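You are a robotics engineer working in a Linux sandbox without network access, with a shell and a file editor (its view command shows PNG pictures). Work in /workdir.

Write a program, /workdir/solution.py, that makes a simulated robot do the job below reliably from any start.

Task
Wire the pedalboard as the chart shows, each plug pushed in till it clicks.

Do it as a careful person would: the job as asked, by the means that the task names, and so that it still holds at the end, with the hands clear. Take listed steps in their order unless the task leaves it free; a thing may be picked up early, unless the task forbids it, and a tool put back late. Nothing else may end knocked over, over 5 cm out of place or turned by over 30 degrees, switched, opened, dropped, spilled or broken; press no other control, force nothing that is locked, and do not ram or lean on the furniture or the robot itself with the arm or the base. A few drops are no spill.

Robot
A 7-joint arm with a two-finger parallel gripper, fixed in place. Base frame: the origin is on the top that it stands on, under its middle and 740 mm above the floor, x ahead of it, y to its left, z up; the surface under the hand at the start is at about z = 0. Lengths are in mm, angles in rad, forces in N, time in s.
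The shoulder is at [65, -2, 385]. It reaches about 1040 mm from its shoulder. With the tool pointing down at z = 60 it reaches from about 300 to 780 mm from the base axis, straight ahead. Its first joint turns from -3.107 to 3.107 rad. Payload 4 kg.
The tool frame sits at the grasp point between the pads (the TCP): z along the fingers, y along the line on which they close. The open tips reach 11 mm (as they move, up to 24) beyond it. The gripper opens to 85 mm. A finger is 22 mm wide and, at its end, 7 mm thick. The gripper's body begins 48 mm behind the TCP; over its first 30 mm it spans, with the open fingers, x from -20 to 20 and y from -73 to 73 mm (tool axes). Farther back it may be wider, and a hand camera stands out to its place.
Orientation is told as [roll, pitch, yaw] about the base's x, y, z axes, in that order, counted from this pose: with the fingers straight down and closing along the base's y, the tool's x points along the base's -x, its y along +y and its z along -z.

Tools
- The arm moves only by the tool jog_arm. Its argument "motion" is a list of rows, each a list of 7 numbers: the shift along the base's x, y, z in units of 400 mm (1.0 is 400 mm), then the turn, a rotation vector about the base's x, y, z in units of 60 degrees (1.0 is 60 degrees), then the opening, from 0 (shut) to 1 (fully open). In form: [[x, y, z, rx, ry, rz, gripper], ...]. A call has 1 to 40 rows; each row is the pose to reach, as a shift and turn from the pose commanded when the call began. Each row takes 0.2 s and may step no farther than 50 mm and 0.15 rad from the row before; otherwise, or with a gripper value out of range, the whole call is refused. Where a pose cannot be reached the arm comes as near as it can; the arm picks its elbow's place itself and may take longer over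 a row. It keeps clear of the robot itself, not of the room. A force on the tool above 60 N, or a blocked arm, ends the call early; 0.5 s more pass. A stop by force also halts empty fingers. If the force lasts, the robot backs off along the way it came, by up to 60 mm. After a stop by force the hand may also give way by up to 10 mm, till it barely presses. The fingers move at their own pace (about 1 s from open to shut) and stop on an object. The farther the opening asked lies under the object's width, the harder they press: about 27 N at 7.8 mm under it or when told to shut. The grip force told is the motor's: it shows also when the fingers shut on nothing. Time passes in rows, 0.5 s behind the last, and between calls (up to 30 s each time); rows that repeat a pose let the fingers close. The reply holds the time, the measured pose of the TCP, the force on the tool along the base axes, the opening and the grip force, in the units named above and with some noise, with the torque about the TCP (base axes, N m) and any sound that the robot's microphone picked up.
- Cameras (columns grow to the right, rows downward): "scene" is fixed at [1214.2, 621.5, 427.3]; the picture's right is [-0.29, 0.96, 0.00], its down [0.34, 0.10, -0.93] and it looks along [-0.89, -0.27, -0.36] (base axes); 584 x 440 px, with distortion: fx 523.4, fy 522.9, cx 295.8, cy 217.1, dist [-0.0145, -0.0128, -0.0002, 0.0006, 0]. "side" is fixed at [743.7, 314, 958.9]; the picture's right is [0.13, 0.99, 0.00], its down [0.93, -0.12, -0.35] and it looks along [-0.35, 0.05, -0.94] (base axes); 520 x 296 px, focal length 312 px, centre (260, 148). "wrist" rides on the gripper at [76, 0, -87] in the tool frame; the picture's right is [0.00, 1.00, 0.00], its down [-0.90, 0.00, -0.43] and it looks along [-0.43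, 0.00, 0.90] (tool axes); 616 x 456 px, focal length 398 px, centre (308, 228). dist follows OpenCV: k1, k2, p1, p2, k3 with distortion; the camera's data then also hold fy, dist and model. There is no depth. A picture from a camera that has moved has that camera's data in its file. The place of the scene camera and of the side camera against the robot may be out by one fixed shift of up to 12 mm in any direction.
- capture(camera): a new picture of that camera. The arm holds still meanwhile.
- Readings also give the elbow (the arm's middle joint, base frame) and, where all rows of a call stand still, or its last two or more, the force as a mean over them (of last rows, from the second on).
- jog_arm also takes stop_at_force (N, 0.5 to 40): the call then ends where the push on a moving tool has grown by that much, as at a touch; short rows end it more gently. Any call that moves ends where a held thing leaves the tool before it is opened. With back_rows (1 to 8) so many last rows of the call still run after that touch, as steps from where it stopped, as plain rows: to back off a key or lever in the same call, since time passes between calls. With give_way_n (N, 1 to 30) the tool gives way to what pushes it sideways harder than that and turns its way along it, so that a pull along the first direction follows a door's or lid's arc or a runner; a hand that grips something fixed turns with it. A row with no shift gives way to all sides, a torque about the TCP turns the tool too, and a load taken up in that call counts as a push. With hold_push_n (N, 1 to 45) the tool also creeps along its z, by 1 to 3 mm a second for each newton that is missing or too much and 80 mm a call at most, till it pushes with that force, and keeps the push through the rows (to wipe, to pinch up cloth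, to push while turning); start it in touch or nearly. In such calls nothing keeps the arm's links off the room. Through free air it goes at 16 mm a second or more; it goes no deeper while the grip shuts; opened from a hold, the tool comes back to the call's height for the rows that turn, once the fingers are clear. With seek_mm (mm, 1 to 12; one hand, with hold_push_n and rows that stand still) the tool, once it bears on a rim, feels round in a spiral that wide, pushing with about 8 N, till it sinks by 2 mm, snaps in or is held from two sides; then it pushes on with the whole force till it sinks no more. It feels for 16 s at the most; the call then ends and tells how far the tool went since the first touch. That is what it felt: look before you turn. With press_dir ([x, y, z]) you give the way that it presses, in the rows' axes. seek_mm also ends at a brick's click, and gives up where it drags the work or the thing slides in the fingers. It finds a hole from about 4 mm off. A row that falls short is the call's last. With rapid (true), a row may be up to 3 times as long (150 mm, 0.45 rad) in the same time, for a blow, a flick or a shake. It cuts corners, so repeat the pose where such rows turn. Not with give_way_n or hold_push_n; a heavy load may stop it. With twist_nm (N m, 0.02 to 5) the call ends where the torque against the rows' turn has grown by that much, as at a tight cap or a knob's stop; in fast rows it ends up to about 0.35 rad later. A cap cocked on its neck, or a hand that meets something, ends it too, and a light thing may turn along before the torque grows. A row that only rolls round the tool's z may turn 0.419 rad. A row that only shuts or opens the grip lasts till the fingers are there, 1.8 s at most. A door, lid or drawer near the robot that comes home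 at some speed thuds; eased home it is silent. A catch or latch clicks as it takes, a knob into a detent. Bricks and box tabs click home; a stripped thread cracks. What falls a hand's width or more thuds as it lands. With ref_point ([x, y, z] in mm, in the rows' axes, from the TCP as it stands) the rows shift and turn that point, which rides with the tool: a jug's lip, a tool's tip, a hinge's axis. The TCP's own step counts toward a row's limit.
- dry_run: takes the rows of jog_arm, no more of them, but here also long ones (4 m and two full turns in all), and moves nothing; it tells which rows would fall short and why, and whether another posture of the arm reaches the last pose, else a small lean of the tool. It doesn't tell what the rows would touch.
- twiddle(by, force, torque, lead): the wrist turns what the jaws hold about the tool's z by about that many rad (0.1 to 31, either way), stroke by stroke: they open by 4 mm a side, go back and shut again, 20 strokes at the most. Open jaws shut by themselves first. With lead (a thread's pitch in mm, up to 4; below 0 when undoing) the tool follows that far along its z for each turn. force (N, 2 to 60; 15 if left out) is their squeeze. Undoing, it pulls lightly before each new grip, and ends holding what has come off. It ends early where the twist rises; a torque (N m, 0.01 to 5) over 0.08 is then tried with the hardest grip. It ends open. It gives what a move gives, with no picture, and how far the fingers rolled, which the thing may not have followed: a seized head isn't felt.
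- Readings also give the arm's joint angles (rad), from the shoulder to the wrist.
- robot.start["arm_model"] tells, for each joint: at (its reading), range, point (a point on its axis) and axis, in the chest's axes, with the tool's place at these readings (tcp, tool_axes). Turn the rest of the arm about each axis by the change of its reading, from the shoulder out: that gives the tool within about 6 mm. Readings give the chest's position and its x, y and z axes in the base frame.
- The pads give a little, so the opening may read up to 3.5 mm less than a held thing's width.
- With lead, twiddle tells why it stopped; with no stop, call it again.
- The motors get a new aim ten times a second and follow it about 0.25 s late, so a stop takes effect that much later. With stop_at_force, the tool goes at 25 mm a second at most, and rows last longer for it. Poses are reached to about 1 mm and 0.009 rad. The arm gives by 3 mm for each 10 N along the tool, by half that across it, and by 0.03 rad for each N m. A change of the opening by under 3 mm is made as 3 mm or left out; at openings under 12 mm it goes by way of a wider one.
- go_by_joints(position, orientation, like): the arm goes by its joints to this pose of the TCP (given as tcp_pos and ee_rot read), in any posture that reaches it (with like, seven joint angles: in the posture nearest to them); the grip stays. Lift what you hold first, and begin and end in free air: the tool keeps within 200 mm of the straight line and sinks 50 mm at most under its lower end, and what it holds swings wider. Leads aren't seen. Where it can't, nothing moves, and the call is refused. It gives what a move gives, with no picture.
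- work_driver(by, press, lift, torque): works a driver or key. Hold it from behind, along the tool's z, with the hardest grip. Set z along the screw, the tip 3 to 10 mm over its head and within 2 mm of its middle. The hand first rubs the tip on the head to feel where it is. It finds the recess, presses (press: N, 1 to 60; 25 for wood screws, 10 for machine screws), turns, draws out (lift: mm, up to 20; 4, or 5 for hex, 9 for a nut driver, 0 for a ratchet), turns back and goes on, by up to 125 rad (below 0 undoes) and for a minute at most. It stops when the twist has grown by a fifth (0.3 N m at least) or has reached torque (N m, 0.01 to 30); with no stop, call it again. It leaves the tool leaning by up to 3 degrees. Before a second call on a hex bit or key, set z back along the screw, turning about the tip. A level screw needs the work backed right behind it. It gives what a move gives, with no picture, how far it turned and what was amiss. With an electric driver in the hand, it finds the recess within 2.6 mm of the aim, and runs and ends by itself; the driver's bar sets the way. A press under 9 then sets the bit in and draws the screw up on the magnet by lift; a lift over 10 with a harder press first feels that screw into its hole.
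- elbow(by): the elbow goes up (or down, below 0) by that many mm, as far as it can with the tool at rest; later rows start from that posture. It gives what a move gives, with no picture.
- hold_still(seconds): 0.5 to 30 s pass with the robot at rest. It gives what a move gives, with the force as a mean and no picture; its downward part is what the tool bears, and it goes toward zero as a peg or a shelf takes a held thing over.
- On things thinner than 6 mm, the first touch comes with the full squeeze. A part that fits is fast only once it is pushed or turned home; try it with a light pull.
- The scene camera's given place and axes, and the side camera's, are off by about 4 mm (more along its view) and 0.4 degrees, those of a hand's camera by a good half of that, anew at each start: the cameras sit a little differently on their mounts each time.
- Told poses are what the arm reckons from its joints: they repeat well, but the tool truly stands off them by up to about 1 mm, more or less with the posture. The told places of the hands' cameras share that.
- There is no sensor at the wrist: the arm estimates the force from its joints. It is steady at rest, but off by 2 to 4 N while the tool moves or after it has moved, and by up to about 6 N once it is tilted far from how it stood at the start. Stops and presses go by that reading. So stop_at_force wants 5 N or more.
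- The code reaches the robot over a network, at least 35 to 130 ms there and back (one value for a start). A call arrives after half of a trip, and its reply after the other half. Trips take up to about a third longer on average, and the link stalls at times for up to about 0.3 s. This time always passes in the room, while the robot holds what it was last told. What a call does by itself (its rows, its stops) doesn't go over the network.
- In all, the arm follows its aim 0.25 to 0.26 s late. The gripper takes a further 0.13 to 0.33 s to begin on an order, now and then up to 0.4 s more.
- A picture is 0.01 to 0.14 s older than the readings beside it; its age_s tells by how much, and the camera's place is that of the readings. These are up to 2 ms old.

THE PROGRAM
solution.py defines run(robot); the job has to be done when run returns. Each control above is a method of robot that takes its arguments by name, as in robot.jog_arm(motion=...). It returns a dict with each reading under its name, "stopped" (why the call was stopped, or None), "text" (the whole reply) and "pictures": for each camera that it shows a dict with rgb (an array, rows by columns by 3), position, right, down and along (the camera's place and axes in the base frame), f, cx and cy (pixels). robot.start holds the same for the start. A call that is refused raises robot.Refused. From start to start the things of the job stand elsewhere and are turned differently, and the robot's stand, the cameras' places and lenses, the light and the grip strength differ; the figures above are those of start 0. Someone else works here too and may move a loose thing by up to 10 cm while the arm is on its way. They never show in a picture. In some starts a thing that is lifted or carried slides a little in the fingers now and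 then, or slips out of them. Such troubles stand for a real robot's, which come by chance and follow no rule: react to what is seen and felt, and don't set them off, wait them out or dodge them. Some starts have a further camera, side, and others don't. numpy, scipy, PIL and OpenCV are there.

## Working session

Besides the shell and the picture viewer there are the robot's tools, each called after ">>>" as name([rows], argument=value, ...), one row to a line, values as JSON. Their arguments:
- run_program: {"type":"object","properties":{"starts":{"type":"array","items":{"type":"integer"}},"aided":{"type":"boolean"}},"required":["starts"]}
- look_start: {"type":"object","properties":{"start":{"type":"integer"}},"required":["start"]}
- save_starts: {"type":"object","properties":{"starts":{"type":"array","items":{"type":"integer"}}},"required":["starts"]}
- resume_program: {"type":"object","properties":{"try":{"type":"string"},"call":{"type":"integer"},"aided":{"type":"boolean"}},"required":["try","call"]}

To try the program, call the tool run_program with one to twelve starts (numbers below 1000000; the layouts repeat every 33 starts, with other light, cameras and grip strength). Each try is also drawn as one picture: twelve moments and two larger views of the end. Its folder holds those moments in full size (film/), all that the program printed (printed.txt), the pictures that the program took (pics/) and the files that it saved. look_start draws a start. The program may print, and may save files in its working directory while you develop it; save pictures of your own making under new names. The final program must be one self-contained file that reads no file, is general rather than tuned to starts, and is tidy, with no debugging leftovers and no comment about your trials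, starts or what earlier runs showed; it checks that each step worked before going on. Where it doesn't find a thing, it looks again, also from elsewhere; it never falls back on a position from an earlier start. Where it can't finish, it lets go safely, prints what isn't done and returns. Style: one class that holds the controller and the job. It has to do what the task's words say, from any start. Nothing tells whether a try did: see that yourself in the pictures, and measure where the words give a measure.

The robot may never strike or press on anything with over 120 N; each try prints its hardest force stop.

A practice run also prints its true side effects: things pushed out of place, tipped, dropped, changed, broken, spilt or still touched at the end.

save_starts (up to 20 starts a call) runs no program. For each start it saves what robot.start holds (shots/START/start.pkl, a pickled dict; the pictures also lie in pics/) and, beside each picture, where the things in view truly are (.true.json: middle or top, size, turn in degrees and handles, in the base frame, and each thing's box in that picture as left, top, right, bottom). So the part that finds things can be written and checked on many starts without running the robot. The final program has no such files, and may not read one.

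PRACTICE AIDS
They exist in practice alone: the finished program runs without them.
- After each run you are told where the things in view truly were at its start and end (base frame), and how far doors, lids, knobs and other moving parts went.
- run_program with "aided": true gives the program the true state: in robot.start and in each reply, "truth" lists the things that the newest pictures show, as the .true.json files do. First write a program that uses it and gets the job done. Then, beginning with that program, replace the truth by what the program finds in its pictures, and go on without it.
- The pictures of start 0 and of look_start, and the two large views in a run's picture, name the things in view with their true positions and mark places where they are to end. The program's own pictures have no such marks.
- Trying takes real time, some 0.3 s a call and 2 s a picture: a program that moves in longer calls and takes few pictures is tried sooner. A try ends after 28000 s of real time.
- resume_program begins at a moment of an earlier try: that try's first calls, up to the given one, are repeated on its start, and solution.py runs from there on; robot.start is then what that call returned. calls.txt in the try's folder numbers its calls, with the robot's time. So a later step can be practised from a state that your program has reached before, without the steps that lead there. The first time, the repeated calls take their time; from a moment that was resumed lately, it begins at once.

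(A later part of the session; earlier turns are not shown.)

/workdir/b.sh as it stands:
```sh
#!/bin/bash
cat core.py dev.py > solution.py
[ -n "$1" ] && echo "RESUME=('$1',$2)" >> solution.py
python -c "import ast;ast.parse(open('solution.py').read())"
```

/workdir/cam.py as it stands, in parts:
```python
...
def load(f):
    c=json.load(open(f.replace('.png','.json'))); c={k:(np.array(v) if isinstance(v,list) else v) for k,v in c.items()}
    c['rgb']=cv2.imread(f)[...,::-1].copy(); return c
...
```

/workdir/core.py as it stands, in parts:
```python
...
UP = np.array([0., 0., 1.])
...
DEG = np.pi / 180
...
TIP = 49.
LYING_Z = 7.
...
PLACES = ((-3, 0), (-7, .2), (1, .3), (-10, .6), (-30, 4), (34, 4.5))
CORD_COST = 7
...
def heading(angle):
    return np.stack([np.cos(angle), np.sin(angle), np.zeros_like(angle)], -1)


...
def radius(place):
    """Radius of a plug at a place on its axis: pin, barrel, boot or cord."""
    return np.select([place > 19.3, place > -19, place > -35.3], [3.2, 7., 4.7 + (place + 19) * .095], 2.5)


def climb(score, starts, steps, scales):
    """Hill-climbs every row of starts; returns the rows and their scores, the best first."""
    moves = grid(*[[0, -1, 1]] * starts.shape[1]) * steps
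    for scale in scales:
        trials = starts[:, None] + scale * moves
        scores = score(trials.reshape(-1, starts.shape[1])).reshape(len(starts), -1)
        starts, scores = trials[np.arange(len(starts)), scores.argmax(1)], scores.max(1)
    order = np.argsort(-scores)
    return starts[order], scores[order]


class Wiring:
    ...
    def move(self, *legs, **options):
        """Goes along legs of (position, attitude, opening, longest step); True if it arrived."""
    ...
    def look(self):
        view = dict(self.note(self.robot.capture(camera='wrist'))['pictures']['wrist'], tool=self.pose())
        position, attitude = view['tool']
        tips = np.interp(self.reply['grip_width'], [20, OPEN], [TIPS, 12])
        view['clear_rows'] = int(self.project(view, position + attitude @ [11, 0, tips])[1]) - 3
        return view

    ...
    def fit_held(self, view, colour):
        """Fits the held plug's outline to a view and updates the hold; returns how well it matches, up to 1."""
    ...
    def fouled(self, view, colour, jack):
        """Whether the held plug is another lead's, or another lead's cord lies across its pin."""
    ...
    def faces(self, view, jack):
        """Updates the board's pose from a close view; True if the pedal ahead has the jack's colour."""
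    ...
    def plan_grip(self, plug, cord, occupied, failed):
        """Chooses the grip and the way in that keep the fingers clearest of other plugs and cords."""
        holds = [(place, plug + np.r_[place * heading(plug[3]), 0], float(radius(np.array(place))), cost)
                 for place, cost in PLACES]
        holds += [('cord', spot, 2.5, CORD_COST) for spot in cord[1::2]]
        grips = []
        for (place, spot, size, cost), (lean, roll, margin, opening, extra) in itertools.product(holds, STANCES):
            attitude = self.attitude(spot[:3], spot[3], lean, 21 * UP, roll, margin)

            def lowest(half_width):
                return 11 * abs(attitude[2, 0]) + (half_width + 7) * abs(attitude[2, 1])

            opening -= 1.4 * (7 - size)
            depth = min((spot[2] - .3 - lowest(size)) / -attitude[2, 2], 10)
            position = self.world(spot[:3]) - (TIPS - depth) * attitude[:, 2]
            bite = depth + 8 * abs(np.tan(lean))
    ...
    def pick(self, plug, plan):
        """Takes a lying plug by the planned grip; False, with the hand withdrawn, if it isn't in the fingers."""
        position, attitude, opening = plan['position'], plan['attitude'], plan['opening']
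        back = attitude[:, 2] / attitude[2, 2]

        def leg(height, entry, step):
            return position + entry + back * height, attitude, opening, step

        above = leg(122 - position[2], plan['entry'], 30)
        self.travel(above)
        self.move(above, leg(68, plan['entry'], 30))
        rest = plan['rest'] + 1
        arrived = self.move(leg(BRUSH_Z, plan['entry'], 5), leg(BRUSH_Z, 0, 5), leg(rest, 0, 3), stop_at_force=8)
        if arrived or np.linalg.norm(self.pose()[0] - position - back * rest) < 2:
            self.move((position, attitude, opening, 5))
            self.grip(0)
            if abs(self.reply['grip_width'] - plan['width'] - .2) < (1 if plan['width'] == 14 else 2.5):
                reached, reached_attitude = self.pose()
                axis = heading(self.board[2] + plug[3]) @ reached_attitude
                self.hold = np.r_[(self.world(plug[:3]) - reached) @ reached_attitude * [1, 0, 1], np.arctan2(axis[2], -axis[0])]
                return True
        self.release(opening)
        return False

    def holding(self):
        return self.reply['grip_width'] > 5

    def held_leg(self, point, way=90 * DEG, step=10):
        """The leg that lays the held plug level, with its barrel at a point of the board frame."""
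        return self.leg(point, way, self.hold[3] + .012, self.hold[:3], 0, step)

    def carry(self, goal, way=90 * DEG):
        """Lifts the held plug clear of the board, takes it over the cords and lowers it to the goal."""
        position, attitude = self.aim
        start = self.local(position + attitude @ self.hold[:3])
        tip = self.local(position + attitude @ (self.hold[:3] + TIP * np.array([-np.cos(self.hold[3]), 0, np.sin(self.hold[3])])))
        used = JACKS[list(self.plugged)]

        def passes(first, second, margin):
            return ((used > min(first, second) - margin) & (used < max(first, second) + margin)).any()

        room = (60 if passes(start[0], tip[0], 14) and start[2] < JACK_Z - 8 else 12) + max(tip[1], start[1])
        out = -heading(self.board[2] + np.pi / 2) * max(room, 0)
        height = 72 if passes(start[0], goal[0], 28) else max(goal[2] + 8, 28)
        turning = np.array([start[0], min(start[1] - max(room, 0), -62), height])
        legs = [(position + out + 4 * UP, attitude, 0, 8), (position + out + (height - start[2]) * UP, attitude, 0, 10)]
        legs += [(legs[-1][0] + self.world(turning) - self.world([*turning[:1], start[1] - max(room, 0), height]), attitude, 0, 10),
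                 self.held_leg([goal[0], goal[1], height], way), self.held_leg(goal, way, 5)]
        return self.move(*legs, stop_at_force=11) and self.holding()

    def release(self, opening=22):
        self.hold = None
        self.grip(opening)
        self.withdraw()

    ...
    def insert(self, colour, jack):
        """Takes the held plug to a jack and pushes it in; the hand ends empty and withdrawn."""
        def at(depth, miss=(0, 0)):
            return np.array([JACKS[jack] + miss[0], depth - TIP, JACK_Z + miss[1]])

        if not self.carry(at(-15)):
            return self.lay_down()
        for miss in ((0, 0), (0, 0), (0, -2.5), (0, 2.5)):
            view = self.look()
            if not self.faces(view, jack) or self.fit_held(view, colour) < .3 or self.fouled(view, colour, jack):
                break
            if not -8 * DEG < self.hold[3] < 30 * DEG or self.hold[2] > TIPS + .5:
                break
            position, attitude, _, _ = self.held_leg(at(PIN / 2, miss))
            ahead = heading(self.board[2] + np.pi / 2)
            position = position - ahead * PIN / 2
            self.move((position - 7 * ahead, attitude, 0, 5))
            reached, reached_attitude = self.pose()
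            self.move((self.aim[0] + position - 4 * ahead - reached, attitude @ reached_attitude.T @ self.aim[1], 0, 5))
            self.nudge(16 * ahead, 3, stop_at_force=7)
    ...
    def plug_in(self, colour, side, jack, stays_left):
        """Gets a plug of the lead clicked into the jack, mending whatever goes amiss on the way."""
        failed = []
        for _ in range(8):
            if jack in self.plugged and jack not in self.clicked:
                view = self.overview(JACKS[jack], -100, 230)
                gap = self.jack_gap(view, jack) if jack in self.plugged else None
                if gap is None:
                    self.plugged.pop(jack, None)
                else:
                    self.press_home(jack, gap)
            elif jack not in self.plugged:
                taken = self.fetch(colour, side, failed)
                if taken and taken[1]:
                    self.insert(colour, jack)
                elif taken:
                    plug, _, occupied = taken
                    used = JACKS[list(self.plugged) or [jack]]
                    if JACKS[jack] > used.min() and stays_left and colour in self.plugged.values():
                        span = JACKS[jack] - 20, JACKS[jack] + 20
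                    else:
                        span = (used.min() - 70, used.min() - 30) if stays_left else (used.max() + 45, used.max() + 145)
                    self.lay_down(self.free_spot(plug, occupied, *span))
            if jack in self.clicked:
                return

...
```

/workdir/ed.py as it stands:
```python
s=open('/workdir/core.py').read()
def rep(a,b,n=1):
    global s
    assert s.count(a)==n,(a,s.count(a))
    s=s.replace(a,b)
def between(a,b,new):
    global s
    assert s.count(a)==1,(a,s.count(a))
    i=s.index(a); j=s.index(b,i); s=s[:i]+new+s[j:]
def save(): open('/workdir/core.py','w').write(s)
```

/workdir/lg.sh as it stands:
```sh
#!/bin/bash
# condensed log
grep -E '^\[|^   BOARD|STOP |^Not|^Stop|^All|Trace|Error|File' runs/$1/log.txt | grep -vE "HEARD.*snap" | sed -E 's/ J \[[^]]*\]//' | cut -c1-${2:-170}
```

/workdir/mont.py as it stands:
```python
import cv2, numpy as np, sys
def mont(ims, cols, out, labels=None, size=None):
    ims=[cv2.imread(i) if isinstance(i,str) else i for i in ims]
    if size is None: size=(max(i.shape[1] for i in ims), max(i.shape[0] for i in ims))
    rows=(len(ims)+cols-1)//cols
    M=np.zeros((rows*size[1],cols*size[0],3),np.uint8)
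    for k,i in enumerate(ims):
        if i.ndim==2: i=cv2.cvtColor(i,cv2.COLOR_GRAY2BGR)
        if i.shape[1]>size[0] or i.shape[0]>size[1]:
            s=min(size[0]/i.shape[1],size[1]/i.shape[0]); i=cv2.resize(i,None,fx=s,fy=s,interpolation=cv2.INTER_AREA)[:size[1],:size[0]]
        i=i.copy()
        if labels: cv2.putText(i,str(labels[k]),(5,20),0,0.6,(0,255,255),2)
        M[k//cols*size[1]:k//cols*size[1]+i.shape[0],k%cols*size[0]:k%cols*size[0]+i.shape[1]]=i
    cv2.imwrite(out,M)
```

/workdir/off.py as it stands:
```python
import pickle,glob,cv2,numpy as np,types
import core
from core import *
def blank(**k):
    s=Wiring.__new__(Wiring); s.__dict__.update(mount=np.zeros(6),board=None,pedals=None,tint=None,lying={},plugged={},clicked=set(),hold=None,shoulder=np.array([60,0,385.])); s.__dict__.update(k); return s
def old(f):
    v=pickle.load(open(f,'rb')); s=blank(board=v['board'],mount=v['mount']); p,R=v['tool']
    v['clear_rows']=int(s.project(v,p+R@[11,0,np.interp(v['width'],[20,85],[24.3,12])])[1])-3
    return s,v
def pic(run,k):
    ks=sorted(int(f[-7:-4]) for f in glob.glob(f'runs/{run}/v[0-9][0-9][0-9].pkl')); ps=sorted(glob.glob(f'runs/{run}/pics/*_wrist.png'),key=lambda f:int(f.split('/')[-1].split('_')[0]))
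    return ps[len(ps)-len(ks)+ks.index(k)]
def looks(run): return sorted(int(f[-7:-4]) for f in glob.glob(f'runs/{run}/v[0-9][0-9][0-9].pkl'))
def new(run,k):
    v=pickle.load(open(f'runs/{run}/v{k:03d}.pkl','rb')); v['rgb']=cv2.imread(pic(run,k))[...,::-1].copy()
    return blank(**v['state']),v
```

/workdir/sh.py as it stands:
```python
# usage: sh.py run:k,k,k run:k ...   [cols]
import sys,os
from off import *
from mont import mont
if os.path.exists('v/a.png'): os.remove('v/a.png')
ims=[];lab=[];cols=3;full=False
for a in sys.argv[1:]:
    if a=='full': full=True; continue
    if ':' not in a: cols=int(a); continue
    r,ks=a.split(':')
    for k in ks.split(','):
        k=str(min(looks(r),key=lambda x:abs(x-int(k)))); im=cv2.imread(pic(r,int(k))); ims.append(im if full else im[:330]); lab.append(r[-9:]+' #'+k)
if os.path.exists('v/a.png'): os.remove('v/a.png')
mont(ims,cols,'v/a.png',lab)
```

View /workdir/v/a.png

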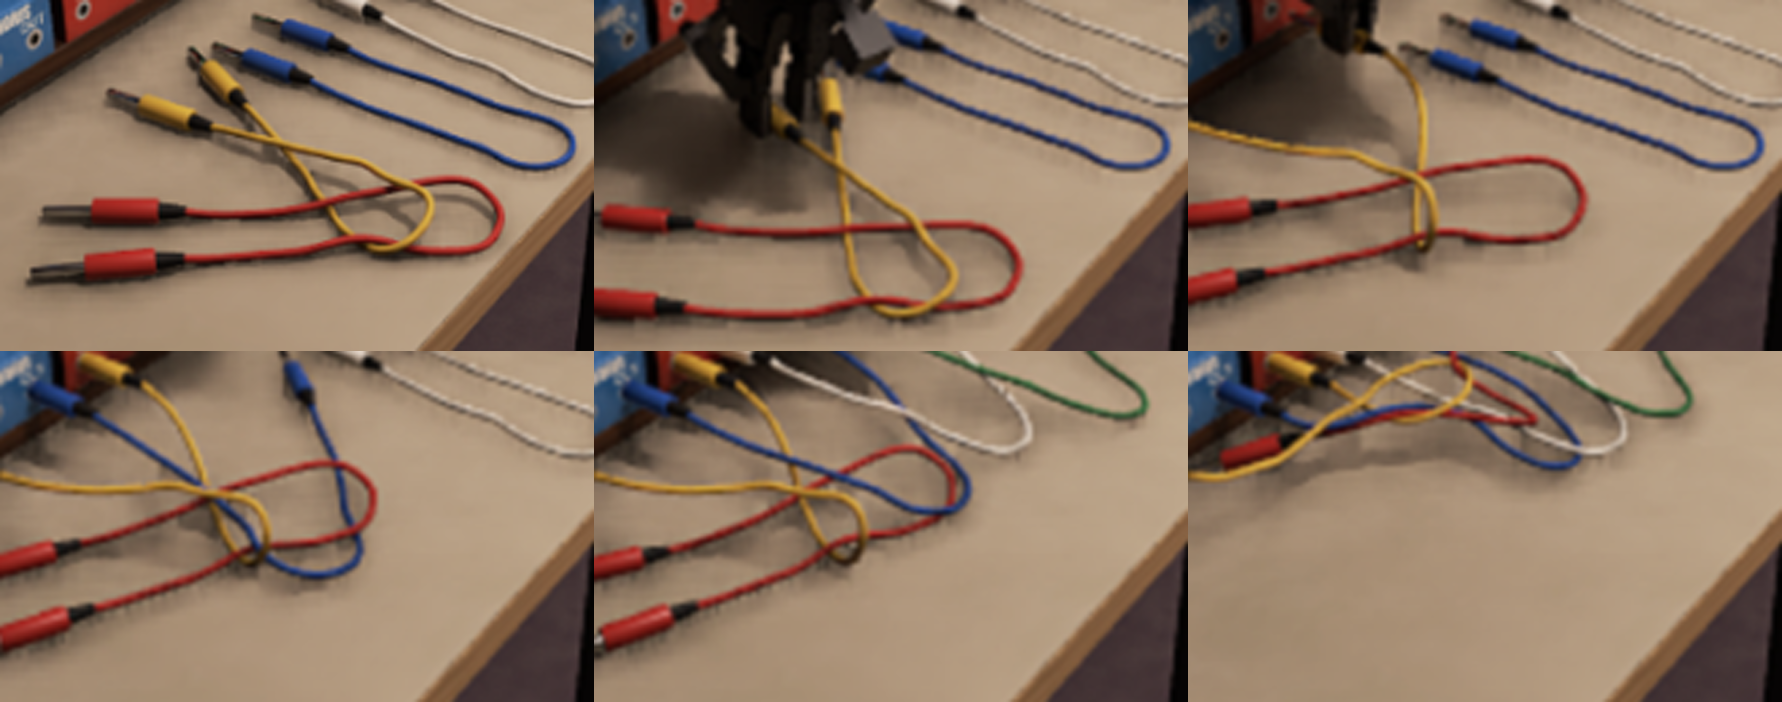

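```bash
cd /workdir && python - <<'E'
from ed import *
between("        turning = np.array([start[0]","    def release(self",'''        raised = position + out + max(height - start[2], 4) * UP
        turning = raised - heading(self.board[2] + np.pi / 2) * max(start[1] - max(room, 0) + 62, 0)
        legs = [(position + out + 4 * UP, attitude, 0, 8), (raised, attitude, 0, 10), (turning, attitude, 0, 10),
                self.held_leg([goal[0], goal[1], height], way), self.held_leg(goal, way, 5)]
        return self.move(*legs, stop_at_force=11) and self.holding()

    def pull_free(self, plug):
        """Lifts the held plug high and away, so that its cord comes out from under the others."""
        position, attitude = self.aim
        self.move((position + 10 * UP, attitude, 0, 5),
                  self.held_leg([plug[0] - 70, min(plug[1], -90), 250], plug[3]), stop_at_force=7)

''')
rep("""                if taken and taken[1]:
                    self.insert(colour, jack)
""","""                if taken and taken[1]:
                    if stays_left and colour not in self.plugged.values():
                        self.pull_free(taken[0])
                    self.insert(colour, jack)
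""")
rep("""        for miss in ((0, 0), (0, 0), (0, -2.5), (0, 2.5)):
            view = self.look()
            if not self.faces(view, jack) or self.fit_held(view, colour) < .3 or self.fouled(view, colour, jack):
                break
""","""        taken = self.hold
        for miss in ((0, 0), (0, 0), (0, -2.5), (0, 2.5)):
            view, self.hold = self.look(), taken
            if not self.faces(view, jack) or self.fit_held(view, colour) < .3 or self.fouled(view, colour, jack):
                break
""")
save()
E
./b.sh 016_start8 205; grep -h -A12 "STEP red -1 2" runs/01[368]_start*/log.txt | grep -m40 LOCATE | cut -c1-60 | sed -E 's/.*red //; s/ err.*//' | tr -s ' ' | tr '\n' ' '
```

```text
[-144. -112. 7. 158.] [-178. -177. 7. 166.] [-155. -130. 7. 163.] [-153. -132. 7. 153.] [-131. -101. 7. 152.] [-148. -140. 7. 167.] [-143. -137. 7. 162.] [-154. -126. 7. 165.] [-184. -163. 7. 158.] [-149. -124. 7. 161.] [-111. -107. 7. 148.] [-128. -114. 8. 153.] [-174. -184. 7. 169.] [-218. -160. 7. 166.] [-122. -37. 9. 136.] [-117. -34. 10. 130.] [-118. -36. 11. 131.] [-174. -174. 7. 168.] [-152. -133. 7. 164.] [-136. -105. 7. 154.] [-170. -173. 7. 163.] [-158. -142. 7. 166.] [-173. -175. 7. 166.] [-149. -130. 7. 163.] [-150. -129. 7. 164.] [-170. -177. 7. 170.] [-116. -105. 7. 150.] [-156. -122. 7. 148.] [-174. -177. 7. 169.] 
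```

>>> resume_program(try="016_start8", call=205, aided=true)

```text
start 8: the program ran to its end; ended at 535 s after 97 calls; force stops 0; side effects: none; picture: runs/019_start8/film.png
truly, at the start (base frame, mm): red patch lead middle [539.0, -92.0, 7.0]; red patch plug middle [430.0, -5.0, 7.0], turned 44.0 degrees; red patch plug middle [466.0, 26.0, 7.0], turned 36.0 degrees; yellow patch lead middle [563.0, -53.0, 11.0]; yellow patch plug middle [558.0, 76.0, 7.0], turned -173.0 degrees; yellow patch plug middle [610.0, 71.0, 7.0], turned 157.0 degrees; blue patch lead middle [673.0, -75.0, 3.0]; blue patch plug middle [641.0, 58.0, 7.0], turned 3.0 degrees; blue patch plug middle [689.0, 61.0, 7.0], turned 3.0 degrees; white patch lead middle [759.0, -69.0, 3.0]; white patch plug middle [745.0, 67.0, 7.0], turned -4.0 degrees; white patch plug middle [793.0, 63.0, 7.0], turned -4.0 degrees; green patch lead middle [902.0, -64.0, 3.0]; green patch plug middle [862.0, 68.0, 7.0], turned 7.0 degrees; green patch plug middle [910.0, 74.0, 7.0], turned 7.0 degrees; pedalboard middle [634.0, 234.0, 43.0], turned 2.0 degrees
truly, at the end (base frame, mm): red patch lead middle [642.0, 40.0, 33.0]; red patch plug middle [496.0, 146.0, 44.0], turned 2.0 degrees; red patch plug middle [778.0, 157.0, 44.0], turned 1.0 degrees; yellow patch lead middle [519.0, 22.0, 33.0]; yellow patch plug middle [450.0, 144.0, 44.0], turned -177.0 degrees; yellow patch plug middle [578.0, 148.0, 44.0], turned 3.0 degrees; blue patch lead middle [600.0, 20.0, 22.0]; blue patch plug middle [532.0, 147.0, 44.0], turned 2.0 degrees; blue patch plug middle [660.0, 151.0, 44.0], turned 2.0 degrees; white patch lead middle [681.0, 22.0, 23.0]; white patch plug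 middle [614.0, 150.0, 44.0], turned 2.0 degrees; white patch plug middle [742.0, 155.0, 44.0], turned 2.0 degrees; green patch lead middle [763.0, 25.0, 23.0]; green patch plug middle [696.0, 153.0, 44.0], turned 3.0 degrees; green patch plug middle [824.0, 158.0, 44.0], turned 2.0 degrees; pedalboard middle [634.0, 234.0, 43.0], turned 2.0 degrees
10 clicked
```

```bash
cd /workdir && ./lg.sh 019_start8 150 | sed -n '/STEP red/,$p' | sed -E 's/STOP stopped in row ([0-9]+).*/STOP r\1/'; grep -A14 "STEP red -1 9" runs/019_start8/log.txt | tail -3 | cut -c1-100; grep -n LOOK runs/019_start8/log.txt | cut -c1-26 | tr '\n' ' '; sed -n '/STEP red -1 9/,/HELD/p' runs/019_start8/log.txt | grep jog | tail -7 | cut -c1-130
```

```text
[431] STEP red -1 9 real 317
[436] LOCATE red [-210.  -85.    7.  148.] err [ 0.9 -1.2  0. ] 1
[436] PLAN (-3, 0, 0) cost 2.3 open 23 lean 10 roll -12 firm
[480] HELD 0.75 [-3.7 -1.4 22.3 11.2] moved [-0.8 -1.4 -0.7  0.7] tiperr [ 1.2 -1.7 -0.5]
[489] PUSH from 10 peak 12 click
[493] STEP red -1 2 real 629
[497] LOCATE red [-204. -127.   16.  163.] err [ 0.3 -0.5  0.5] 2
[497] PLAN (-3, 0, 0) cost 0.0 open 23 lean 10 roll -0 firm
[517] HELD 0.76 [-1.9 -1.7 14.3 25.4] moved [ 0.1 -1.7  0.  15.1] tiperr [ 1.6 -1.3  0.9]
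[524] PUSH from 11 peak 12 click
[535] END [1, 2, 3, 4, 5, 6, 7, 8, 9, 10] real 791
    jog#264 1  at [-205.9  -92.6   28.7] err [0.4 0.3 0.2] 0.6 F [ 0.6 -0.5  0.7] w 14.5 J [-0.3, 1.
    jog#265 27 stop=7 at [-272.9  -93.7  272.3] err [0.6 0.2 0.3] 0.3 F [ 0.   0.7 -0.7] w 14.5 J [-
    jog#266 40 stop=11 at [ 59.5 -75.1 129.7] err [0.2 0.6 0.1] 0.4 F [-1.3  0.1  1.1] w 14.5 J [0.0
3:   LOOK#207 overview r(- 6:   LOOK#209 locate  18:   LOOK#219 overview r( 21:   LOOK#221 locate  35:   LOOK#234 overview r( 38:   LOOK#236 overview r( 41:   LOOK#238 locate  50:   LOOK#246 insert  65:   LOOK#256 overview r( 68:   LOOK#258 locate  79:   LOOK#268 insert  95:   LOOK#279 overview r( 98:   LOOK#281 locate  107:   LOOK#289 insert  120:   LOOK#298 overview y 127:   LOOK#300 overview y 133:   LOOK#302 overview y     jog#261 2  at [-202.8 -112.    96.4] err [ 0.8 -0.3 -0.1] 0.6 F [0.2 0.9 1.7] w 22.9 J [-0.4, 0.8, -0.4, 2.0, 0.0, 0.4, -0.4] 
    jog#262 18 stop=8 at [-205.8  -92.9   30.5] err [0.4 0.6 0.1] 0.6 F [0.8 1.5 1. ] w 22.9 J [-0.3, 1.0, -0.3, 2.0, 0.0, 0.3, -0
    jog#263 1  at [-205.9  -92.6   28.5] err [0.4 0.3 0. ] 0.6 F [ 0.5 -1.   0.4] w 22.9 J [-0.3, 1.0, -0.3, 2.0, 0.0, 0.3, -0.5] 
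    jog#264 1  at [-205.9  -92.6   28.7] err [0.4 0.3 0.2] 0.6 F [ 0.6 -0.5  0.7] w 14.5 J [-0.3, 1.0, -0.3, 2.0, 0.0, 0.3, -0.5] 
    jog#265 27 stop=7 at [-272.9  -93.7  272.3] err [0.6 0.2 0.3] 0.3 F [ 0.   0.7 -0.7] w 14.5 J [-0.2, 0.3, -0.3, 2.0, -0.0, 1.0
    jog#266 40 stop=11 at [ 59.5 -75.1 129.7] err [0.2 0.6 0.1] 0.4 F [-1.3  0.1  1.1] w 14.5 J [0.0, 1.1, -0.1, 1.0, -0.1, 1.1, -
    jog#267 15 stop=11 at [140.8 -71.   65.9] err [ 0.6  0.3 -0.1] 0.4 F [0.8 0.2 1.3] w 14.5 J [0.0, 1.4, -0.0, 0.5, -0.2, 1.2, -
```

```bash
cd /workdir && python sh.py 019_start8:256,279,281,289,298,300
```

```text
(no output)
```

View /workdir/v/a.png

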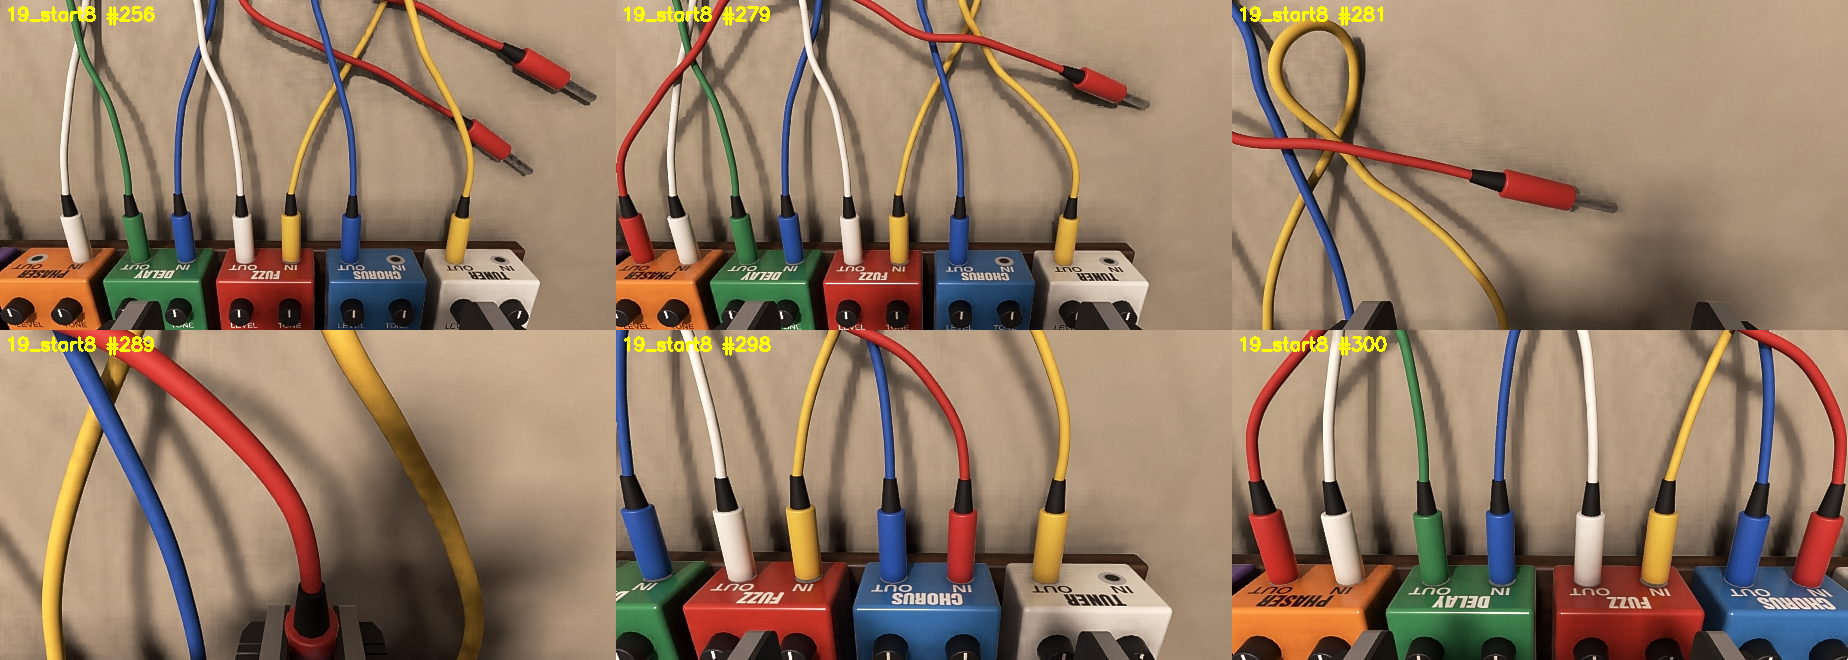

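```bash
cd /workdir && cat > t14.py <<'E'
from off import *
import re,os,collections
C=collections.Counter()
for d in sorted(glob.glob('runs/01[3-9]_*')):
    if not os.path.exists(d+'/log.txt'): continue
    seen=set()
    for k in looks(d[5:]):
        v=pickle.load(open(f'{d}/v{k:03d}.pkl','rb'))
        if v['who']!='overview' or not v['truth']: continue
        s=blank(**v['state'])
        for x in v['truth']:
            if 'plug' not in x['name'] or x['centre'][2]>40: continue
            tl=(x.get('tilt',90)-90)*DEG; a=heading(np.array((x['yaw']+90)*DEG)); sg=np.sign(a@heading(s.board[2]+np.pi/2)) or 1
            z=x['centre'][2]-7*np.sin(tl)
            key=(x['name'][0],round(z),x.get('tilt',90)-90,x['foot_top_z'][0])
            if key not in seen and (z>8.4 or abs(tl)>3*DEG): seen.add(key); C[key[1:]]+=1
print(sorted(C.items()))
E
python t14.py
```

```text
[((8, -4, -3.0), 1), ((9, -6, -6.0), 1), ((9, -6, -5.0), 2), ((9, -6, -4.0), 1), ((9, -5, -4.0), 1), ((9, 3, -2.0), 2), ((9, 3, -1.0), 1), ((9, 4, -2.0), 3), ((10, -9, -7.0), 1), ((10, -8, -7.0), 2), ((10, -8, -6.0), 3), ((10, -8, -5.0), 1), ((10, -7, -6.0), 3), ((10, -7, -5.0), 1), ((11, -10, -7.0), 1), ((12, -11, -7.0), 1), ((16, -17, -7.0), 1), ((16, -16, -7.0), 2), ((16, -16, -5.0), 1)]
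```

```bash
cd /workdir && python - <<'E'
from ed import *
rep('''def climb(score''','''def pitch(plug):
    """How far a loose plug (u, n, z, heading) points down: one whose cord holds it up rests on its tip."""
    return np.arcsin((plug[2] - 3.2) / TIP) if plug[2] > LYING_Z + 3 else 0.


def climb(score''')
rep("""        holds = [(place, plug + np.r_[place * heading(plug[3]), 0], float(radius(np.array(place))), cost)
                 for place, cost in PLACES]
        holds += [('cord', spot, 2.5, CORD_COST) for spot in cord[1::2]]
""","""        axis = np.r_[heading(plug[3]) * np.cos(pitch(plug)) - UP * np.sin(pitch(plug)), 0]
        holds = [(place, plug + place * axis, float(radius(np.array(place))), cost) for place, cost in PLACES]
        holds += [('cord', spot, 2.5, CORD_COST) for spot in cord[1::2]]
""")
rep("self.attitude(spot[:3], spot[3], lean, 21 * UP, roll, margin)","self.attitude(spot[:3], spot[3], lean - pitch(plug), 21 * UP, roll, margin)")
rep("""                axis = heading(self.board[2] + plug[3]) @ reached_attitude
""","""                axis = (heading(self.board[2] + plug[3]) - UP * np.tan(pitch(plug))) @ reached_attitude
""")
save()
E
./b.sh; python - <<'E'
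print([33*k+l for k,l in zip(range(3,4000,313),[17,19,21,23,25,26,29,31,8,5,0,27])])
E
```

```text
[116, 10447, 20778, 31109, 41440, 51770, 62102, 72433, 82739, 93065, 103389, 113745]
```

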